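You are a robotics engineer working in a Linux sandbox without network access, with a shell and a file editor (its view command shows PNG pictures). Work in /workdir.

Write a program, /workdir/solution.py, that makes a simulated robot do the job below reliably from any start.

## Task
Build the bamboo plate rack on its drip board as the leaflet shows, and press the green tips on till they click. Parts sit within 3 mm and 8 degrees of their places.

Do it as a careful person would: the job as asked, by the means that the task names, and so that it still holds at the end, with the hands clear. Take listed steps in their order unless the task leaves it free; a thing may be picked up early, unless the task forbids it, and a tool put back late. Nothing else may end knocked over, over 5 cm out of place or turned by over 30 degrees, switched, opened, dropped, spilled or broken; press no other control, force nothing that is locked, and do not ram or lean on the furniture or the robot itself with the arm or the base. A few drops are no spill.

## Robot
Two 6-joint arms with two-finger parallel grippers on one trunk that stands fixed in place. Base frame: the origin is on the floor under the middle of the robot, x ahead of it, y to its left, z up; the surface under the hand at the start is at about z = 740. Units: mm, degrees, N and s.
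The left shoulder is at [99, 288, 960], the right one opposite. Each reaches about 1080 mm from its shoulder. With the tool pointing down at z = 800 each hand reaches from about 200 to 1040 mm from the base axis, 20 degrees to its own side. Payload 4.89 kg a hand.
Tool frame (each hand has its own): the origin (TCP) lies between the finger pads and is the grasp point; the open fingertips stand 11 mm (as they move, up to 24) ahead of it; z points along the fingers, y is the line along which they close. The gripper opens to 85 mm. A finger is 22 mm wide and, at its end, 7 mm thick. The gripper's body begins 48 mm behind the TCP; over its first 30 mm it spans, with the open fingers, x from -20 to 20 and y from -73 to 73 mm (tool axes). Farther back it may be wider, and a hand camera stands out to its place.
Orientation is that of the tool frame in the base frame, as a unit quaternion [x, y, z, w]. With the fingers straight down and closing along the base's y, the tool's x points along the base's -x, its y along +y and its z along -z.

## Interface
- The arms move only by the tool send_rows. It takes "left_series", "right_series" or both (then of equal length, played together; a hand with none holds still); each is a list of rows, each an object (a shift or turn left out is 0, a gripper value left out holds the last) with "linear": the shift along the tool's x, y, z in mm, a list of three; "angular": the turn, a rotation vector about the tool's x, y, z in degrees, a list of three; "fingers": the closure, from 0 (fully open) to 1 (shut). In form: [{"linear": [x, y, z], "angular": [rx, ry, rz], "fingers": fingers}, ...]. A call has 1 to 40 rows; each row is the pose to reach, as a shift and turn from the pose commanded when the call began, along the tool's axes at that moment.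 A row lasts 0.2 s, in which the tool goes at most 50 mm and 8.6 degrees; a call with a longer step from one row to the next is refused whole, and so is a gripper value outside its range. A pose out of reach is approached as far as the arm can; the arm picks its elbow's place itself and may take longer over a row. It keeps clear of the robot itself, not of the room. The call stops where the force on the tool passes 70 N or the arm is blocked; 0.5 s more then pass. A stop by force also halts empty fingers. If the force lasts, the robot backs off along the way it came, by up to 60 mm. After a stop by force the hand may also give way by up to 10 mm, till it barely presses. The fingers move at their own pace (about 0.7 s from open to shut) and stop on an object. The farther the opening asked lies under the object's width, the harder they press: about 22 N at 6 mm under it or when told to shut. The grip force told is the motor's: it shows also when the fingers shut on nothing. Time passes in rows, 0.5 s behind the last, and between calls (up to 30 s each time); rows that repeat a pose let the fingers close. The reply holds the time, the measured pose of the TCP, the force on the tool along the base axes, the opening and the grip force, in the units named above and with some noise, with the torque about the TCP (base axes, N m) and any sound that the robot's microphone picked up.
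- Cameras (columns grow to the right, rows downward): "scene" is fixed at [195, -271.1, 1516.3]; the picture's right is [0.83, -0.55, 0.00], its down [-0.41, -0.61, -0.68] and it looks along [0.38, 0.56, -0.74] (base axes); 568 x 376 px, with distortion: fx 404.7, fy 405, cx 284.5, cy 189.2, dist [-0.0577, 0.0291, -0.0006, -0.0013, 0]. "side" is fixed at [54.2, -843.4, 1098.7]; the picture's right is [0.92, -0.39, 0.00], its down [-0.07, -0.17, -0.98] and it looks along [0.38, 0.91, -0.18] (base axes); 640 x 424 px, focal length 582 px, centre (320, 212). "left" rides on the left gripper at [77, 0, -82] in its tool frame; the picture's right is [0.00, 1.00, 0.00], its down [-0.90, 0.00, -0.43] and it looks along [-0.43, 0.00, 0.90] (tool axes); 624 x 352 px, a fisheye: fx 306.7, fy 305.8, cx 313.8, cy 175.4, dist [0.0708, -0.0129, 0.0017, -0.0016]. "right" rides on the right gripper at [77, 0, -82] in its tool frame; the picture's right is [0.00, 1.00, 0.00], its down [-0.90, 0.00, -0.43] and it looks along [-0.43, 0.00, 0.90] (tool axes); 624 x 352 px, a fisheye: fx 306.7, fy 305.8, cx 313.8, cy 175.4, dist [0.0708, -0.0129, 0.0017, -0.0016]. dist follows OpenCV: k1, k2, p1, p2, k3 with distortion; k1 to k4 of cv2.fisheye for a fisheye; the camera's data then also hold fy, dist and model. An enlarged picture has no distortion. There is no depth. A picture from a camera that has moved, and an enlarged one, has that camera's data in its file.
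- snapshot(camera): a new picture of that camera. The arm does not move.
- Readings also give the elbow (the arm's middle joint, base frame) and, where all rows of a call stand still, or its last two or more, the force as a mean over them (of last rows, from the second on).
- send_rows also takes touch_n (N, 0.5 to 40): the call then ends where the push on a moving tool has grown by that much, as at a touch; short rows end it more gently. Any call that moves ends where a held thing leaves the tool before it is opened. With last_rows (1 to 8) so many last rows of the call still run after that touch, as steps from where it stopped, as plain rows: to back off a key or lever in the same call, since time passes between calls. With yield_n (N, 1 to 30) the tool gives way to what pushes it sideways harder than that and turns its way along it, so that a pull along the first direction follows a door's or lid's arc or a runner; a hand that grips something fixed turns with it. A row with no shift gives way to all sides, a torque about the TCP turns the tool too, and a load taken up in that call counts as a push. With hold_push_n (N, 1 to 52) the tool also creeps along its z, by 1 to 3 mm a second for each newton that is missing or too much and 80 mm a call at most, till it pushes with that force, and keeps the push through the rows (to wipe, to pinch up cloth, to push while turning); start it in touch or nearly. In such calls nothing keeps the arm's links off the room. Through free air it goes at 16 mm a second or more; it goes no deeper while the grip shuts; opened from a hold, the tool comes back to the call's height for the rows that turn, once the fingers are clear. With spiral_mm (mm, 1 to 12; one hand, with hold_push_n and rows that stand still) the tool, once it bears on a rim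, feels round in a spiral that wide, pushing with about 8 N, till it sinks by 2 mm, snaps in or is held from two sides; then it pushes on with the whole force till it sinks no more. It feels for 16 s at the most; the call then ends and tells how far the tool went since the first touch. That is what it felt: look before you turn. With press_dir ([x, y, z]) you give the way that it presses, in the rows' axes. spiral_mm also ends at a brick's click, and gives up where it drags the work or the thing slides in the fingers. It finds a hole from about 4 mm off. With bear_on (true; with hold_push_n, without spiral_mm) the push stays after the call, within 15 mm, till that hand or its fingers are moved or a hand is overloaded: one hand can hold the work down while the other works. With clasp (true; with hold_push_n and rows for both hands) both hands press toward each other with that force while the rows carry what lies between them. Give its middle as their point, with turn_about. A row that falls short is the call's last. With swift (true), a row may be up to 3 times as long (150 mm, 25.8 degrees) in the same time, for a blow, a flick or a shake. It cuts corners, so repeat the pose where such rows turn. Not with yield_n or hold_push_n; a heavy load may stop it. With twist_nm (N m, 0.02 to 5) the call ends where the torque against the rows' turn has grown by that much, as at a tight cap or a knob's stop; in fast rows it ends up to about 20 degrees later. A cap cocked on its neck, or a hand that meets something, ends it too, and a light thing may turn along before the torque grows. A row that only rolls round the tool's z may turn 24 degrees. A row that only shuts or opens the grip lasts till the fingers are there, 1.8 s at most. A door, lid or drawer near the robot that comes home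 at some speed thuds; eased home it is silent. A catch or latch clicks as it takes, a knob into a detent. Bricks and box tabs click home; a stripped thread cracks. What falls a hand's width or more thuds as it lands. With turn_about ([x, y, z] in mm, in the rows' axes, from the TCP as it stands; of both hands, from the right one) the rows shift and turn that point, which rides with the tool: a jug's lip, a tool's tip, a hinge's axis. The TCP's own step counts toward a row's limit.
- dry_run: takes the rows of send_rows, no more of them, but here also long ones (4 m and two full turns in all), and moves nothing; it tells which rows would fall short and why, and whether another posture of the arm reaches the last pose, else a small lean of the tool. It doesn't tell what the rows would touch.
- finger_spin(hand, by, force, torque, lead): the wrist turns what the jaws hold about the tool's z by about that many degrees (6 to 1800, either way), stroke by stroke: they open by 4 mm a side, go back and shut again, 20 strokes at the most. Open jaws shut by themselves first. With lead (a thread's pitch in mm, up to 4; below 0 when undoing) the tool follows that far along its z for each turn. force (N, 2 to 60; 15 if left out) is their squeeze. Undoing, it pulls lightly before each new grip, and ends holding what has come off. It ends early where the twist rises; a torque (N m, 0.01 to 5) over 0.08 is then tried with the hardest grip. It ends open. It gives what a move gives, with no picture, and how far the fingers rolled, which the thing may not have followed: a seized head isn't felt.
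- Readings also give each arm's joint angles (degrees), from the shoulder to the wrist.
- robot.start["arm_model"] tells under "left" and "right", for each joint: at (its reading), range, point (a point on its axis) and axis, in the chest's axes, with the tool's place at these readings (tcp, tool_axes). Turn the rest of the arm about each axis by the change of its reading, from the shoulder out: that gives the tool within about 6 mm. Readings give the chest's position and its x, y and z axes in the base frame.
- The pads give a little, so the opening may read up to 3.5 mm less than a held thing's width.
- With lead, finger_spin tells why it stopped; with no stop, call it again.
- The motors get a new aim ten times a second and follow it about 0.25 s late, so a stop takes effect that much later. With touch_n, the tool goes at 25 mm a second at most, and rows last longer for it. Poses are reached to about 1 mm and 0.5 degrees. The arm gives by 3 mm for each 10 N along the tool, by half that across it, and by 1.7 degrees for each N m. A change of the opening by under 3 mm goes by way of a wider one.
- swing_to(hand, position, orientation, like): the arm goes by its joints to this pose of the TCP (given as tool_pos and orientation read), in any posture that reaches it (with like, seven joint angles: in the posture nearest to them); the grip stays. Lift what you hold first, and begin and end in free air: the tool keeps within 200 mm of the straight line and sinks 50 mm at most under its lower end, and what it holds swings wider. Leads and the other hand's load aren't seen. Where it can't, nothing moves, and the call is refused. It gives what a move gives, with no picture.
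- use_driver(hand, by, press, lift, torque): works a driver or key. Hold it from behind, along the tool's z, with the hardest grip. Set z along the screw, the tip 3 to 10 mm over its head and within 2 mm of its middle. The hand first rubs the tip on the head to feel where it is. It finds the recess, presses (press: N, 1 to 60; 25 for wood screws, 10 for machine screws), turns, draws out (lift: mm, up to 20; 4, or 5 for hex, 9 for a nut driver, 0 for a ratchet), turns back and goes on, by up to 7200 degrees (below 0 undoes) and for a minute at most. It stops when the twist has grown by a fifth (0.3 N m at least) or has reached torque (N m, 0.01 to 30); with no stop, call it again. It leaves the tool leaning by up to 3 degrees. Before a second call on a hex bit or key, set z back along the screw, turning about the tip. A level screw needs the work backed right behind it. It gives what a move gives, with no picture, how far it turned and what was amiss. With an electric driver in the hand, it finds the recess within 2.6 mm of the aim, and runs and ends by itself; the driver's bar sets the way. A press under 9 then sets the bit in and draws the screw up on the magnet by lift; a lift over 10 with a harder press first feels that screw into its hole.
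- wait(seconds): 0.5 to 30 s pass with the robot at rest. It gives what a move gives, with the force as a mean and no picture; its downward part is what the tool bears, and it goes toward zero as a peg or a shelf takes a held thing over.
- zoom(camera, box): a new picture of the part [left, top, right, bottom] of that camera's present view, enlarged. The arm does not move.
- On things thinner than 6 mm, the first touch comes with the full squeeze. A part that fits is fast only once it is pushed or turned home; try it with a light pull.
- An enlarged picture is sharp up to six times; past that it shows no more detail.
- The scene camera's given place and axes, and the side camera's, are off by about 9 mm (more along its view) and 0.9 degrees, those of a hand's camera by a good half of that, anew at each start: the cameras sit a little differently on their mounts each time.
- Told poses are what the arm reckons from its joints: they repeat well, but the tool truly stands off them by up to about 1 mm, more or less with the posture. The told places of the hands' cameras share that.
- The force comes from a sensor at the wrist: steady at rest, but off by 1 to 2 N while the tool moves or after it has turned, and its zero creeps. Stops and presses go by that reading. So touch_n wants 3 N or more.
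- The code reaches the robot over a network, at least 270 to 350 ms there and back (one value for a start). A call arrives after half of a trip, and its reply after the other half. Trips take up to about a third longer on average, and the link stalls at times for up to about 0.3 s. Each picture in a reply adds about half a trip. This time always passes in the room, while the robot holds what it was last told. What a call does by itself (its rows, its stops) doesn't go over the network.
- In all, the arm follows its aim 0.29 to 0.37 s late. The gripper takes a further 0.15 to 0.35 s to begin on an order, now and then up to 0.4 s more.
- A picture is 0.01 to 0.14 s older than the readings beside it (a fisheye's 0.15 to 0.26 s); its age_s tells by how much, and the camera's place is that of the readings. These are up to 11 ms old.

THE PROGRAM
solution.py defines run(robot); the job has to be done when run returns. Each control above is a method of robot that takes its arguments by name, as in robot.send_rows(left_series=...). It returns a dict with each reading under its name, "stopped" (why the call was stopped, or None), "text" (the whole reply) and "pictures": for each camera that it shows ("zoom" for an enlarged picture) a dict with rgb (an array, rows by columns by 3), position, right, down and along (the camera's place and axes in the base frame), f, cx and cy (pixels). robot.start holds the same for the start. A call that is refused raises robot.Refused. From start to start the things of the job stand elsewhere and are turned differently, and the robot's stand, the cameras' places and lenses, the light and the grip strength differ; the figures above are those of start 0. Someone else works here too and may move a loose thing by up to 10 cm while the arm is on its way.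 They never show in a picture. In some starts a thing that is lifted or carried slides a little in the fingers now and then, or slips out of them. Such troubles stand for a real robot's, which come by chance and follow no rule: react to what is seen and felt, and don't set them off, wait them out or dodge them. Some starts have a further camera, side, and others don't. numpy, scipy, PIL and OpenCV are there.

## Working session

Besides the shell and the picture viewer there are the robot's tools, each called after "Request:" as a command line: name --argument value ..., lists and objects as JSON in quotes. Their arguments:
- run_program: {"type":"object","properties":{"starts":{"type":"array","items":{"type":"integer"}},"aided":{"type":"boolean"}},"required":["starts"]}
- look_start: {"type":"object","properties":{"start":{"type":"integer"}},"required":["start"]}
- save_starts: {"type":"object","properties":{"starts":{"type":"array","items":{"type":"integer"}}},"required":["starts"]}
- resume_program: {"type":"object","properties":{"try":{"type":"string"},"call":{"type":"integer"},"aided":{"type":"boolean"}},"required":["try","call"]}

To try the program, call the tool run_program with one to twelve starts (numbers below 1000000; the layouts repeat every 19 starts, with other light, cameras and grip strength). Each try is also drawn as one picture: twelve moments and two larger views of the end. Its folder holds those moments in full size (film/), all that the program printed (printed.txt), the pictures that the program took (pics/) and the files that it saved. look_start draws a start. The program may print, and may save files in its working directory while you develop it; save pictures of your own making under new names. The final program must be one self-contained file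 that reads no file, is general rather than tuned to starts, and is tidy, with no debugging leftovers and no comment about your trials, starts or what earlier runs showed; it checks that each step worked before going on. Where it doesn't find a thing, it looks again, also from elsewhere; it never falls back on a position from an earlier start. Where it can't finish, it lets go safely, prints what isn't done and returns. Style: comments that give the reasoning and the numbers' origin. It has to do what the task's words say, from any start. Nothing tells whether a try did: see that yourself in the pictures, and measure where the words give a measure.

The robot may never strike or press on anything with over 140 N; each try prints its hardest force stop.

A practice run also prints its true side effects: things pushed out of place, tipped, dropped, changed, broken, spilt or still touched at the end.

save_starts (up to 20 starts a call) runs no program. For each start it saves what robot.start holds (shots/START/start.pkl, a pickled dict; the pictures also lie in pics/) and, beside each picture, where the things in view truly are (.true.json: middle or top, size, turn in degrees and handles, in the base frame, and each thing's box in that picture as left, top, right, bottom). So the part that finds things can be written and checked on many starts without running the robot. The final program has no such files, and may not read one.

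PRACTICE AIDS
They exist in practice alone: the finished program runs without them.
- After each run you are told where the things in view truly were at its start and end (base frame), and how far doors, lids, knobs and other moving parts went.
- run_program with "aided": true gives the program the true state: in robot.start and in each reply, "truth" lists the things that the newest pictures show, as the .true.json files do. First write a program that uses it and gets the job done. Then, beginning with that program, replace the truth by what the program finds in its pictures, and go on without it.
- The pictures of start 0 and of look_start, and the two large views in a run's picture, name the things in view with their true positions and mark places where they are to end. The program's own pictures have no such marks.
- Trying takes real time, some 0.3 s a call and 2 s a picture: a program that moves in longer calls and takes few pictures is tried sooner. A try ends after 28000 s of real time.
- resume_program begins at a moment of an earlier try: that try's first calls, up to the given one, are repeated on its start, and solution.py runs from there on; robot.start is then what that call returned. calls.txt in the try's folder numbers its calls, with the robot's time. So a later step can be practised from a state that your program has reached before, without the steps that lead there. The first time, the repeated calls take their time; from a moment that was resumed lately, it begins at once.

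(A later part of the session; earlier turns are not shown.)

```bash
cd /workdir && cat src/d_job.py
```

```text
# ---------------------------------------------------------------- looking about

class Worker:
    """The left hand with its camera, and what it knows of the room."""

    def __init__(self, robot):
        self.robot = robot
        self.arm = Arm(robot, 'left')
        self.planner = Planner(robot.start)
        self.bodies = self.planner.bodies
        self.lens = robot.start['pictures']['left']
        # The camera as it is meant to sit on the hand, and as it is found to sit.
        self.nominal = shift(77, 0, -82) @ spin(Y, -25.56) @ spin(Z, 90)
        self.mount = self.nominal.copy()
        self.table, self.table_tint = 740.0, None
        self.mat = None
        self.rack = []                             # the board and what is built on it
        self.stock = []                            # the peg block and the pegs still in it
        self.loose = []                            # all parts that are yet to be built in
        self.held, self.grasp = None, None         # the part in the fingers, and how it is held
        self.lost = []                             # parts gone missing, as they were last known

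    def load(self):
        return None if self.held is None else carry(inv(self.grasp.tool), self.held.shape.skin())

    def go(self, goal, gap=None):
        """Takes the hand to goal round all that is known, setting empty fingers on the way."""
        gap = None if self.held else gap
        widest = max(self.arm.gap, gap or 0)
        rows = self.planner.route(self.arm.aim, goal, widest, self.load())
        if rows is None:
            raise Mishap('there is no clear way for the hand')
        free = next((k for k, row in enumerate(rows) if self.planner.clearance(row, widest) > 0), len(rows))
        must(self.arm.play(rows + [goal], gap, free))
        if norm(self.arm.reading('tool_pos') - goal[:3, 3]) > 5:
            raise Mishap('the hand fell short of its goal')
        if gap is not None and abs(self.arm.gap - gap) > 2:
            self.arm.grip(gap)

    def zoom(self, box):
        # The picture is up to 0.26 s old, so the hand has to have been at rest for that long.
        self.arm.wait()
        picture = self.robot.zoom(camera='left', box=box)['pictures']['zoom']
        # The picture's axes are told more finely than the tool's; its place is told less truly.
        tool = pose(self.arm.reading('tool_pos'))
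        axes = np.array([picture[k] for k in ('right', 'down', 'along')]).T
        tool[:3, :3] = Rotation.from_matrix(axes).as_matrix() @ self.nominal[:3, :3].T
        return View(picture, tool, self.arm.gap, self.mount)

    def look(self, point, radius):
        """An enlarged picture of a ball round a point, from where the hand is."""
        local = carry(inv(self.arm.measured @ self.mount), point)
        off_axis = np.radians(angle_between(local, Z))
        bent = off_axis * np.polyval([*self.lens['dist'][::-1], 1], off_axis ** 2)
        middle = (self.lens['cx'], self.lens['cy']) + self.lens['f'] * bent * unit(local[:2])
        half = max(self.lens['f'] * np.arctan(radius / norm(local)), 55)     # six times at most
        size = np.array(self.lens['rgb'].shape[1::-1])
        middle = np.clip(middle, 0, size)
        corners = np.clip([middle - half, middle + half], 0, size)
        return self.zoom([int(v) for v in corners.ravel()])

    def look_over(self, points, margin):
        """An enlarged picture that takes in the points, with margin mm round them."""
        eye = (self.arm.measured @ self.mount)[:3, 3]
        rays, far = unit(points - eye), norm(points - eye, axis=1).mean()
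        middle = unit(rays.min(0) + rays.max(0))
        return self.look(eye + far * middle, far * np.tan(np.arccos((rays @ middle).min())) + margin)

    def look_at(self, body):
        return self.look_over(body.skin, 15)

    def vantage(self, points, height=130.0, like=None, own=()):
        """A clear pose of the open hand, with the TCP about height over the points, from which
        they are seen steeply. Poses turned like the given one come first."""
        target = points.mean(0)
        yaw, lean = yaw_and_lean(self.arm.aim if like is None else like)
        leans = [lean, 0 * Z] + [carry(spin(Z, a), size * X)
                                 for size in (18, 32) for a in range(0, 360, 45)]
        options = []
        for turn, tip, aside in itertools.product(range(-150, 181, 30), leans, (0, -70, 70)):
            tool = pose(target) @ attitude(yaw + turn, tip) @ shift(-15, aside, -height)
            slant = angle_between((tool @ self.mount)[:3, 3] - target, Z)
            options.append((abs(turn) / 6 + max(slant, 20) + norm(tip - lean) / 5 + norm(tip) / 4,
                            tool))
        best, most = None, 0.3
        for _, tool in sorted(options, key=lambda option: option[0]):
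            if self.planner.clearance(tool, OPEN, self.load()) > 4:
                share = in_sight(points, (tool @ self.mount)[:3, 3],
                                 [b for b in self.bodies if b not in own]
                                 + [Body('hand', hand_shape(OPEN), tool)]).mean()
                if share > most:
                    best, most = tool, share
                if share > 0.85:
                    break
        if best is None:
            raise Mishap('no clear view')
        return best

    def others(self, *bodies):
        return [body for body in [*self.bodies, self.held] if body and body not in bodies]

    def overview(self, place):
        self.go(pose(place) @ DOWN, OPEN)
        return self.zoom([60, 0, 564, 300])

    def map_room(self, view):
        """Finds the mat, the leaflet and the table's edges in a wide view; False if it cannot."""
        masks = surfaces(view)
        at, contrast = find_slab(view, masks['mat'] | masks['white'], self.table, (348, 598, 0),
                                 span(12, 1.5), lambda p: norm((p - view.eye)[..., :2], axis=-1) < 330)
        if contrast < 0.25:
            return False
        mat = Body('mat', MAT, at)
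        fit_on_table(view, [mat], [], reach=12)
        at, contrast = find_slab(
            view, masks['white'], self.table, (24, 428, 2), heading(mat.at[:3, 0]) + span(16, 2),
            lambda p: (abs(carry(inv(mat.at), p) - (210, 0, 0)) < 150).all(-1), open_end=True)
        if contrast < 0.4:
            return False
        leaflet = Body('leaflet', LEAFLET, at @ shift(-12) @ LEAFLET_LEAN)
        fit_on_table(view, [leaflet], [], reach=6)
        # The side wall rises where the strip of bare table beside the mat ends.
        ys = np.arange(305.0, 700, 2)
        strip = view.project(carry(mat.at, np.stack(np.meshgrid(span(170, 10), ys, [0]), -1)[:, :, 0]))
        bare = sample(masks['table'].astype(np.float32), strip).mean(1)
        wall = ys[np.argmax(bare < 0.3)] if (bare < 0.3).any() else ys[-1]
        room = Boxes([(-450, 400, -1500, wall, -60, -1.5),        # the table
                      (-1500, 600, wall, wall + 300, -60, 1200),  # the side wall
                      (390, 700, -1500, 1000, -60, 1200),         # the wall behind the table
                      (-175, 175, -1000, -440, 0, 102),           # the things on the next mat,
                      (-128, 128, -440, -346, 0, 102),            # its row of jars
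                      (175, 390, -1000, -400, 0, 270)])           # and its leaflet
        self.mat, self.table_tint = mat.at, np.median(view.yellowness()[masks['table']])
        self.bodies[:] = [Body('room', room, mat.at), leaflet]
        return True

    def in_work_area(self, point):
        """Leaves out the leaflet's drawings and what belongs to the next job."""
        x, y, _ = carry(inv(self.mat), point)
        u, v, _ = carry(LEAFLET_LEAN @ inv(self.bodies[1].at), point)
        return -450 < x < 390 and y > -420 and not (u > 10 and abs(v) < 212)

    def detect(self, view):
        found = find_beams(view, self.table) + find_green(view, self.table)
        return [body for body in found if self.in_work_area(body.middle)
                and view.shows(body.middle[None], self.bodies[:2]).all()]

    def sweep(self, turn=0):
        """Views from above that together cover the work area, beside the leaflet too."""
        for x, y, yaw in ((-20, 0, 0), (-230, 170, 0), (-230, -170, 0), (-40, -290, -30),
                          (150, -290, -30), (130, 0, 0), (0, 230, 40), (230, 270, 30)):
            like = self.mat @ attitude(yaw + turn)
            point = carry(self.mat, (x, y, 30))
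            try:
                self.go(self.vantage(point[None], 240, like, self.bodies[2:]), OPEN)
            except Mishap:
                continue
            yield self.look(point, 210)

    def calibrate(self, first, target):
        """Finds how the camera sits on the hand, and the table's height, from the beams' holes:
        seen from near and far, with the hand turned and tipped, they must stay in their places."""
        views = [first]
        for yaw, pitch, aside, height in ((100, 0, 0, 130), (50, -22, 70, 240), (0, 0, 0, 100),
                                          (-30, 22, -80, 220), (-80, -22, 0, 140), (-130, 0, 70, 220)):
            tools = [pose(target - back * Y) @ attitude(yaw) @ spin(Y, pitch) @ shift(20, aside, -height - up)
                     for back in (0, 50, 100) for up in (0, 50, 100)]
            # Nothing on the table is known yet; the tallest part stands 132 mm high.
            tools = [tool for tool in tools if tool[2, 3] > self.table + 170
                     and self.planner.clearance(tool, OPEN) > 10]
            if tools:
                self.go(tools[0], OPEN)
                views.append(self.look(target, 125))
        beams, sightings = [], []
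        for view in views:
            # As yet the camera may be 2 cm off along its view, which makes the beams seem higher.
            for seen in max((find_beams(view, self.table + up) for up in span(18, 6)), key=len):
                pixels = hole_pixels(view, seen)
                seen.at[:3, 3] = view.on_level(view.project(seen.at[:3, 3]), self.table)
                if self.in_work_area(seen.middle) and view.shows(seen.middle[None], self.bodies[:2]).all():
                    same = [k for k, beam in enumerate(beams)
                            if beam.name == seen.name and norm(beam.middle - seen.middle) < 40]
                    if not same:
                        beams.append(seen)
                    k = same[0] if same else len(beams) - 1
                    order = 1 if seen.at[:3, 0] @ beams[k].at[:3, 0] > 0 else -1
                    sightings.append((view, k, pixels[::order]))
        if len({view for view, _, _ in sightings}) < 5:
            return False

        def misses(v):
            self.mount[:] = self.nominal @ pose(v[:3], v[3:6])
            holes = [carry(beam.at @ pose((x, y, v[6]), turn * Z), HOLES[beam.name])
                     for beam, (x, y, turn) in zip(beams, v[7:].reshape(-1, 3))]
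            sway = v[-3 * len(views):].reshape(-1, 3)      # the arm's own error in each posture
            # The last terms hold things near their told places. Like 0.3 px count: 5 mm and
            # 0.5 degrees of the camera, 0.75 mm of the table and 0.2 mm of sway.
            return np.nan_to_num(np.concatenate(
                [(view.project(holes[k] + sway[views.index(view)]) - pixels).ravel()
                 for view, k, pixels in sightings]
                + [0.06 * v[:3], 0.6 * v[3:6], 0.4 * v[6:7], 1.5 * sway.ravel()]))

        solution = least_squares(misses, np.zeros(7 + 3 * len(beams) + 3 * len(views))).x
        if misses(solution).std() > 0.8:
            self.mount[:] = self.nominal
            return False
        self.table += solution[6]
        return True

    def get_bearings(self):
        """Maps the room, calibrates the camera and finds the board and the peg block."""
        for place in ((680, 230, 1190), (600, 130, 1230), (560, 280, 1230)):
            wide = self.overview(place)
            if not self.map_room(wide):
                continue
            for view in itertools.chain([wide], self.sweep()):
                beams = [b for b in self.detect(view) if b.name == 'long rail']
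                if beams and self.calibrate(view, min(beams, key=lambda b: norm(
                        b.middle - carry(self.mat, (-120, -50, 0)))).middle):
                    break
            else:
                continue
            wide = self.overview(place)
            if self.map_room(wide) and self.find_board(wide) and self.find_block(wide):
                self.note(self.detect(wide))
                return
        raise Mishap('the work place was not recognised')

    def find_board(self, wide):
        at, contrast = find_slab(wide, surfaces(wide)['white'], self.table, (276, 150, BOARD_TOP),
                                 range(0, 180, 3),
                                 lambda p: (abs(carry(inv(self.mat), p)) < (200, 300, 50)).all(-1))
        if contrast < 0.4:
            return False
        self.go(pose(at[:3, 3]) @ attitude(wrap(2 * heading(at[:3, 1])) / 2) @ shift(-45, 0, -215), OPEN)
        view = self.look(at[:3, 3], 165)
        board = Body('board', BOARD, at)
        if fit_on_table(view, [board], [], reach=8) < 0.5:
            return False
        self.rack = max((board_set(board.at @ spin(Z, turn)) for turn in (0, 180)),
                        key=lambda bodies: Outline(view, bodies[1:]).agreement())
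        self.bodies += self.rack
        return True

    def find_block(self, wide):
        at, contrast = find_slab(wide, surfaces(wide)['block'], self.table, (206, 72, BLOCK_TOP),
                                 range(0, 180, 3),
                                 lambda p: (abs(carry(inv(self.mat), p)) < (400, 330, 50)).all(-1))
        if contrast < 0.3:
            return False
        self.go(self.vantage(carry(at, [(0, 0, 90)]), 160, attitude(-90)), OPEN)
        view = self.look(carry(at, (0, 0, 70)), 150)
        options = [block_set(at @ spin(Z, turn)) for turn in (0, 180)]
        merits = [fit_on_table(view, bodies, [], roam=8, twist=4) for bodies in options]
        if max(merits) < 0.6:
            return False
        self.stock = options[np.argmax(merits)]
        self.bodies += self.stock
        self.loose += self.stock[1:]
        return True

    def note(self, found):
        """Adds newly seen loose parts to what is known."""
        for body in found:
            known = [b for b in self.loose + self.rack
                     if b.name == body.name and norm(b.middle - body.middle) < 16]
            if not known:
                self.loose.append(body)
                self.bodies.append(body)
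            elif known[0] in self.loose:
                known[0].at = body.at

    def missing(self):
        return [name for name, count in COUNTS.items()
                if sum(body.name == name for body in self.loose + self.rack) < count]

    def survey(self):
        """Finds the parts as they are laid out: upright on the table."""
        views = self.sweep()
        while self.missing() and (view := next(views, None)):
            self.note(self.detect(view))

    def forget(self, body):
        for group in (self.loose, self.stock, self.rack, self.bodies):
            if body in group:
                group.remove(body)

    def lose(self, body, why):
        self.forget(body)
        self.lost.append(body)
        raise Mishap(why)

    def look_down(self, point, radius, like=None):
        point = np.r_[point[:2], self.table + 20]
        self.go(self.vantage(point[None], 0.4 * radius + 140, like, self.bodies[2:]), OPEN)
        return self.look(point, radius)

    def relocate(self, group):
        """Finds the rack or the peg block again, which may have been moved by up to 10 cm."""
        view = self.look_down(group[0].middle, 250)
        before = group[0].at
        for roam, twist in ((4, 2), (110, 24)):
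            if fit_on_table(view, group, self.others(*group), 2, roam, twist) > 0.5:
                return
            move_bodies(group, before @ inv(group[0].at))

    def traces(self, view, name):
        return Traces(view, name, self.bodies, self.table_tint)

    def examine(self, name, spot):
        """Looks from three sides at what may be a missing part, and takes it up if it is."""
        traces, first = [], yaw_and_lean(self.arm.aim)[0]
        for yaw in sorted((-100, 10, 120), key=lambda yaw: yaw * (10 - first)):
            with contextlib.suppress(Mishap):
                self.go(self.vantage(spot[None], 170, attitude(yaw), self.bodies[2:]), OPEN)
                view = self.look(spot, np.ptp(SHAPES[name].bounds, axis=0).max() / 2 + 45)
                traces.append(self.traces(view, name))
        body = recognise(traces, spot, self.table, self.bodies) if len(traces) > 1 else None
        if body is not None:
            self.loose.insert(0, body)
            self.bodies.append(body)
        return body is not None

    def hunt(self, name, near=()):
        """Searches for a part that may lie any way up: first near the given points, then all over."""
        spots = []
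        tops = [carry(peg.at, 130 * Z) for peg in self.rack if (name, peg.name) == ('tip', 'tall peg')]
        for view in itertools.chain((self.look_down(point, 190) for point in near),
                                    self.sweep(), self.sweep(-70)):
            for spot in self.traces(view, name).spots(self.table + 15):
                # A tip that shows in line with the top of a tall peg has come down on it.
                spot = next((top for top in tops if angle_between(top - view.eye, spot - view.eye) < 3), spot)
                if not self.in_work_area(spot):
                    continue
                spots.append(spot)
                # A spot that has been examined twice in vain is left alone.
                if (norm(spots - spot, axis=1) < 25).sum() <= 2 and self.examine(name, spot):
                    return
```

```bash
cd /workdir && sed -n 1,300p src/e_build.py
```

```text
# ---------------------------------------------------------------- gripping

# Where the pads may hold a part: a point and the closing axis in the part's frame, the width there,
# how much wider the fingers come, and how far under the point they may reach.
Hold = collections.namedtuple('Hold', 'point axis width spare depth cost')
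# tool is the hand's pose in the part's frame; turn spins a round part to suit the hand.
Grasp = collections.namedtuple('Grasp', 'tool turn width opening cost firm')
MAKESHIFT = 30         # a hold of this cost only serves to bring a part to a better place
AMPLE = 8.0            # room to spare beyond this is no better


def round_holds(body):
    width, spare, depth, heights = {
        'short peg': (12, 12, 16, (63, 45)), 'tall peg': (12, 12, 13, (104, 70)),
        'tip': (17, 14, 7, (8,)), 'spoon pot': (56, 18, 16, (66, 45, 20))}[body.name]
    up, length = body.at[2, :3], body.shape.z[-1]
    lying = abs(up[2]) < 0.9
    costs = dict(zip(heights, (0, 20, MAKESHIFT)))
    if lying and body.name in TENON:
        costs |= {z: MAKESHIFT + abs(z - length / 2) / 8
                  for z in np.arange(TENON[body.name] + 6, length - 9, 10) + 0.5}
    axes = [unit(np.cross(Z, up))] if lying else [carry(spin(Z, a), X) for a in range(0, 180, 15)]
    holds = []
    for (z, cost), axis in itertools.product(costs.items(), axes):
        holds += [Hold(z * Z, axis, width, spare, depth, cost),
                  Hold(z * Z, axis, width, 6, depth, cost + 8)]
        # Close beside something the hand has to lean sideways, and grips only just under the waist.
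        holds += [Hold(z * Z, carry(spin(Z, roll), axis), width, 5, 1 + width / 10,
                       2 * MAKESHIFT + cost + abs(roll)) for roll in (-15, -8, 0, 8, 15) if lying]
    if lying and length <= OPEN - 5:       # from end to end
        holds.append(Hold(length / 2 * Z, Z, length, 5, depth, MAKESHIFT + 10))
    if lying and body.name == 'tip':       # askew, it turns in the closing fingers
        holds += [Hold(8 * Z, carry(spin(up, a), Z), 19, 10, depth, 2 * MAKESHIFT)
                  for a in range(15, 180, 15) if a != 90]
    return holds


def beam_holds(body):
    half, _, top = body.shape.bounds[1]
    holds = []
    for x in (0, -20, 20, half - 10, 10 - half, *((-50, 50) if body.name == 'long rail' else ())):
        cost = abs(x) / 2 if abs(x) <= 20 else MAKESHIFT + abs(x) / 4
        holds += [Hold((x, 0, 10), Y, 18, spare, 8, cost + more) for spare, more in ((20, 0), (9, 8))]
        holds.append(Hold((x, 0, top / 2), Z, top, 14, 8, MAKESHIFT + cost))
        # Along the wall the hand has to lean sideways; the beam then rolls a little in the grip.
        holds += [Hold((x, 0, 10), carry(spin(X, roll), axis), 21, 10, 1, 2 * MAKESHIFT + cost + abs(roll))
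                  for axis in (Y, Z) for roll in (-20, -10, 10, 20)]
    if body.name == 'cross bar' and body.at[2, 2] > 0.9:
        # Lengthwise, with the fingers in the notches: the hand can then lean away from the wall.
        holds.append(Hold((0, 0, 16), X, 65.4, 6, 4.5, 10))
        holds += [Hold((x, 0, 16), X, 13.7, 6, 4.5, MAKESHIFT + 20) for x in (-58.15, 58.15)]
    return holds


def grasps_of(body):
    """All ways to grip a part as it lies."""
    grasps = []
    for hold in beam_holds(body) if body.name in HOLES else round_holds(body):
        point, axis = carry(body.at, hold.point), body.at[:3, :3] @ hold.axis
        if abs(axis[2]) > 0.5:
            continue
        # The fingertips stay 2.5 mm above the part's underside, and so above what it lies on.
        below = np.arange(0, hold.depth + 2.6, 0.5)
        depth = below[body.distance(point - np.outer(below, Z)) < 0.1].max() - 2.5
        level = hold.axis if abs(body.at[2, 2]) >= 0.9 else np.cross(Z, body.at[2, :3])
        turn = spin(Z, 0 if body.name in HOLES else 90 - heading(level))
        for side, pitch in itertools.product((axis, -axis), (0, 10, 20, 30, 38, 45, 52, 60)):
            ahead = unit(np.cross(Z, side))
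            frame = pose(point)
            frame[:3, :3] = np.c_[ahead, side, np.cross(ahead, side)]
            # A pad, 22 wide, leans on its lower corner; its cut at the point's level is centred.
            p = np.radians(max(pitch, 0.01))
            corner = (depth * np.tan(p) - min(depth / np.tan(p), 22 / np.cos(p) - depth * np.tan(p))) / 2
            # Drawn back, the other corner stays off what is beside a tip, and off the table when
            # a part is turned over.
            backs = (0, 10) if pitch == 45 else (0, 7) if pitch == 60 or body.name == 'tip' else (0,)
            for sign, back in itertools.product((1, -1), backs):
                tool = (frame @ shift(sign * (corner - back), 0, depth) @ spin(Y, sign * pitch)
                        @ shift(sign * 11, 0, -fingertip(hold.width)))
                # Leaning one way brings the camera over the part, the other way down beside it.
                cost = hold.cost + pitch * (0.3 if sign > 0 else 0.45) + 2 * back
                grasps.append(Grasp(inv(body.at) @ tool, turn, hold.width, hold.width + hold.spare, cost,
                                    hold.cost < MAKESHIFT and not back))
    return grasps


def turns_of(name):
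    """The turns about its z that leave a part looking the same."""
    return [spin(Z, a) for a in range(0, 360, 180 if name in HOLES else 15)]


# ---------------------------------------------------------------- building

class Seat(collections.namedtuple('Seat', 'name guides locate depth')):
    """A part's place in the rack: locate() gives its pose from those of the guides it is set on,
    and it meets them depth mm above that."""

    def holds(self, body):
        off = inv(self.locate()) @ body.at
        # Whether a tip has snapped on cannot be seen.
        return (body.name == self.name != 'tip' and norm(off[:3, 3]) < 2 and angle_between(off[:3, 2], Z) < 5
                and (body.name not in HOLES or abs(off[1, 0]) < 0.03))


# How closely a part is aimed (mm, degrees) and how far aside it is tried after a miss. Chamfers
# lead pins and tenons in from 1.4 mm off and the ring has 0.6 mm to spare, a half-lap just 0.3 mm.
AIMS = {'cross bar': (0.5, 0.4, 1.2), 'long rail': (0.25, 0.13, 0.4), 'short peg': (0.45, 9, 1),
        'tall peg': (0.45, 9, 1), 'tip': (0.45, 9, 1), 'spoon pot': (0.3, 9, 0.7)}


class GiveUp(Exception):
    """The job cannot be finished."""


class Builder(Worker):
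    """Picks parts up and sets them into the rack."""

    def __init__(self, robot):
        super().__init__(robot)
        self.failed = []       # poses of the tool in which a grasp went wrong
        self.as_picked = None  # the tool's pose in the frame of the held part when it was gripped

    def room_for(self, tool, gap, grace=0.0):
        """Room to spare for the hand as it comes straight down to a pose; negative if none."""
        if angle_between(tool[:3, 2], -Z) > 62 + grace or self.planner.clearance(tool, gap) < -grace:
            return -1.0
        return min(AMPLE, *(self.planner.clearance(shift(z=up) @ tool, gap) + grace
                            for up in (7, 25, 50)))

    def wrist_travel(self, start, goal):
        postures = [self.planner.linkage.posture(tool) for tool in (start, goal)]
        return abs(postures[0][0] - postures[1][0]) / 40 if all(postures) else 10.0

    def best_place(self, places, grasp, start):
        """Of the poses in which a part may be put, the best for this grasp, and its merit."""
        best, places = (None, -np.inf), [at @ grasp.turn for at in places]
        for cost, k in sorted((self.wrist_travel(start, at @ grasp.tool), k) for k, at in enumerate(places)):
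            if AMPLE - cost <= best[1]:
                break
            # A part is never held quite as planned; that may use up some of the margins.
            room = self.room_for(places[k] @ grasp.tool, grasp.opening, 1.5 if self.held else 0.0)
            if room >= 0 and room - cost > best[1]:
                best = places[k], room - cost
        return best

    def spare_places(self, name):
        """Lists of poses at the clearest spot of the table, those nearest to upright first."""
        spots = carry(self.mat, list(itertools.product(range(-270, -40, 15), range(-200, 130, 15), [12])))
        room = np.min([body.distance(spots, 115.0) for body in self.bodies[1:]], axis=0)
        spot = spots[np.argmax(room - norm(spots - carry(self.mat, (-130, 0, 0)), axis=1) / 20)]
        for rank in resting_poses(name):
            places = []
            for rest in rank:
                # A quarter turn from upright, it has to be gripped aslant from its top to be righted.
                slant = 30 if name in TENON else 45
                onward = [grasp for grasp in grasps_of(part(name, rest)) if grasp.firm and (
                    abs(rest[2, 0]) < 0.99 or abs(angle_between(grasp.tool[:3, 2], -Z) - slant) < 0.1)]
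                for turn in range(0, 360, 20):
                    body = part(name, pose((*spot[:2], self.table), turn * Z) @ rest)
                    if (all(other.distance(body.skin).min() > 8 for other in self.bodies[1:])
                            and any(self.room_for(body.at @ grasp.tool, grasp.opening) >= 0 for grasp in onward)):
                        places.append(body.at)
            yield places

    def plan(self, body, seated):
        """A grasp and where it takes the part: to one of the seated poses (None) if any grasp can,
        else to a spare place, where it lies clear or better turned. None if it cannot be gripped."""
        def cost(grasp):
            tool = body.at @ grasp.tool
            failures = sum(norm(tool[:3, 3] - failed[:3, 3]) < 8 and norm(turn_of(tool @ inv(failed))) < 25
                           for failed in self.failed)
            return grasp.cost + self.wrist_travel(self.arm.aim, tool) + 15 * failures

        @functools.cache
        def room_at_part(k):
            tool, gap = body.at @ grasps[k].tool, grasps[k].opening
            if body.distance(carry(tool, hand_skin(round(gap))[:, :3])).min() < 1:
                return -1.0
            return self.room_for(tool, gap)

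        grasps = grasps_of(body)
        if body.name in HOLES and body.at[2, 2] < 0.9:     # those of an upright beam may fit it too
            grasps += grasps_of(part(body.name, np.eye(4)))
        ranking = sorted((cost(grasp), k) for k, grasp in enumerate(grasps))
        with self.supposing(gone=[body]):
            for places in filter(None, itertools.chain([seated], self.spare_places(body.name))):
                best, most = None, -np.inf
                for price, k in ranking:
                    if 2 * AMPLE - price < most + 3:
                        break
                    if ((grasps[k].firm or places is not seated)
                            and room_at_part(k) >= max(0, most + 2 + price - AMPLE)):
                        place, merit = self.best_place(places, grasps[k], body.at @ grasps[k].tool)
                        if merit + room_at_part(k) - price > most:
                            best, most = (grasps[k], place), merit + room_at_part(k) - price
                if best:
                    return best[0], None if places is seated else best[1]
        return None

    @contextlib.contextmanager
    def supposing(self, gone=(), added=()):
        """For a while, plans as if some bodies were gone and others were there."""
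        present = list(self.bodies)
        self.bodies[:] = [body for body in (*present, *added) if body not in gone]
        try:
            yield
        finally:
            self.bodies[:] = present

    def ways_out(self, body, angles):
        """Yields the shifts, shortest first, that take a part past all else to where it can be
        gripped from straight above."""
        grasps = [grasp for grasp in grasps_of(body)
                  if angle_between((body.at @ grasp.tool)[:3, 2], -Z) < 8]
        # Only what stands beside the part is in its way, not what it lies on.
        waist = body.skin[body.skin[:, 2] > body.middle[2] - 1]
        room = [min(3, other.distance(waist).min() - 0.5) for other in self.bodies]
        ways = [carry(spin(Z, angle), X) for angle in angles]
        for far in range(6, 170, 6):
            ways = [way for way in ways if all(other.distance(waist + far * way).min() > least
                                               for other, least in zip(self.bodies, room))]
            for way in ways if far % 18 == 0 else ():
                moved = part(body.name, pose(far * way) @ body.at)
                if self.in_work_area(moved.middle) and any(
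                        self.room_for(moved.at @ grasp.tool, grasp.opening) > 2 for grasp in grasps):
                    yield far * way

    def plan_stroke(self, body):
        """The pose of the shut fingers behind a part or on it, their stroke and the part's shift."""
        rolls = body.name not in HOLES and abs(body.at[2, 2]) < 0.9
        axis, skin = unit(body.at[:3, 2 if rolls else 0] * (1, 1, 0)), body.skin
        angles = np.arange(0, 360, 90 if rolls or body.name in HOLES else 30)
        for way in self.ways_out(body, heading(axis) + angles):
            ahead = unit(way)
            rear = skin[skin @ ahead < (skin @ ahead).min() + 8]
            behind = body.middle + (((rear - body.middle) @ ahead).min() - 15) * ahead
            behind[2] = rear[:, 2].min() + 4
            touches = [(behind + aside * np.cross(Z, ahead), way + 8 * ahead, way) for aside in (0, -6, 6)]
            if rolls and abs(axis @ ahead) < 0.1:
                # Rolled from above, it goes half as far as the hand, till it is out from under the tips.
                touches += [(body.middle + body.shape.r.max() * Z + lead * ahead, (26 - 2 * lead) * ahead,
                             (9 - lead) * ahead) for lead in (-5, 0, 4)]
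            for (point, stroke, moved), pitch, turn in itertools.product(
                    touches, sorted(span(45, 15), key=abs), (0, 180, 90, -90)):
                tool = (pose(point + 11 * abs(np.sin(np.radians(pitch))) * Z)
                        @ attitude(heading(way) + turn) @ spin(Y, pitch) @ shift(z=-fingertip(0)))
                if all(self.room_for(pose(k * stroke + 2 * Z) @ tool, 0) >= 0 for k in np.linspace(0, 1, 7)):
                    return tool, stroke, moved
        raise Mishap(f'the {body.name} is out of the reach of the fingers')

    def push_out(self, body):
        """Where the hand has no room to grip a part, its fingertips push or roll it into the open."""
        with self.supposing(gone=[body]):
            tool, stroke, way = self.plan_stroke(body)
        rise = self.rise(body, tool)
        self.go(shift(z=rise) @ tool, 0)
        self.arm.slide(-(rise + 2) * Z, 12, touch_n=4)
        if self.arm.aim[2, 3] < tool[2, 3] + 4:
            self.arm.slide(stroke - 0.5 * Z, 20, rest=3, touch_n=10)
            body.at = pose(way) @ body.at
        self.arm.slide(15 * Z, 30)
        self.lose(body, f'the {body.name} had to be pushed into the open first')

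    def pick(self, body, grasp):
        arm = self.arm
        tool = body.at @ grasp.tool
        rise = self.rise(body, tool)
        self.go(shift(z=rise) @ tool, grasp.opening)
        # A last look from close by, for the part may have been moved since it was seen.
        if not self.confirm(self.look_at(body), body):
            if body in self.stock:
                self.relocate(self.stock)
            self.lose(body, f'the {body.name} is not where it was')
        tool = body.at @ grasp.tool
        self.failed.append(tool)
        must(arm.play([shift(z=rise - 14) @ tool]))
        if arm.slide((14 - rise) * Z, 25, touch_n=5):
            if arm.measured[2, 3] > tool[2, 3] + 2.5:
                self.lose(body, f'the fingers met something at the {body.name}')
            arm.slide(2 * Z)
        arm.grip(0)
        if not -4 < arm.gap - grasp.width < (2.5 if grasp.firm else 6):
            arm.grip(grasp.opening)
            self.lose(body, f'the fingers missed the {body.name}')
        self.failed.pop()
        self.forget(body)
        # The closing fingers centre the part between them.
        off = carry(inv(tool), arm.measured[:3, 3])
        self.held, self.as_picked = body, grasp.tool @ shift(off[0], 0, off[2])
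        self.grasp = grasp._replace(tool=self.as_picked)
        must(arm.slide(30 * Z, 60))

    @staticmethod
    def rise(body, tool):
        """How far the hand has to rise from a part till its fingertips are 25 mm above it."""
        tips = carry(tool, 24 * Z)
        near = body.skin[norm((body.skin - tips)[:, :2], axis=1) < 45]
        return max(near[:, 2].max(initial=0) - tips[2], 15) + 25
```

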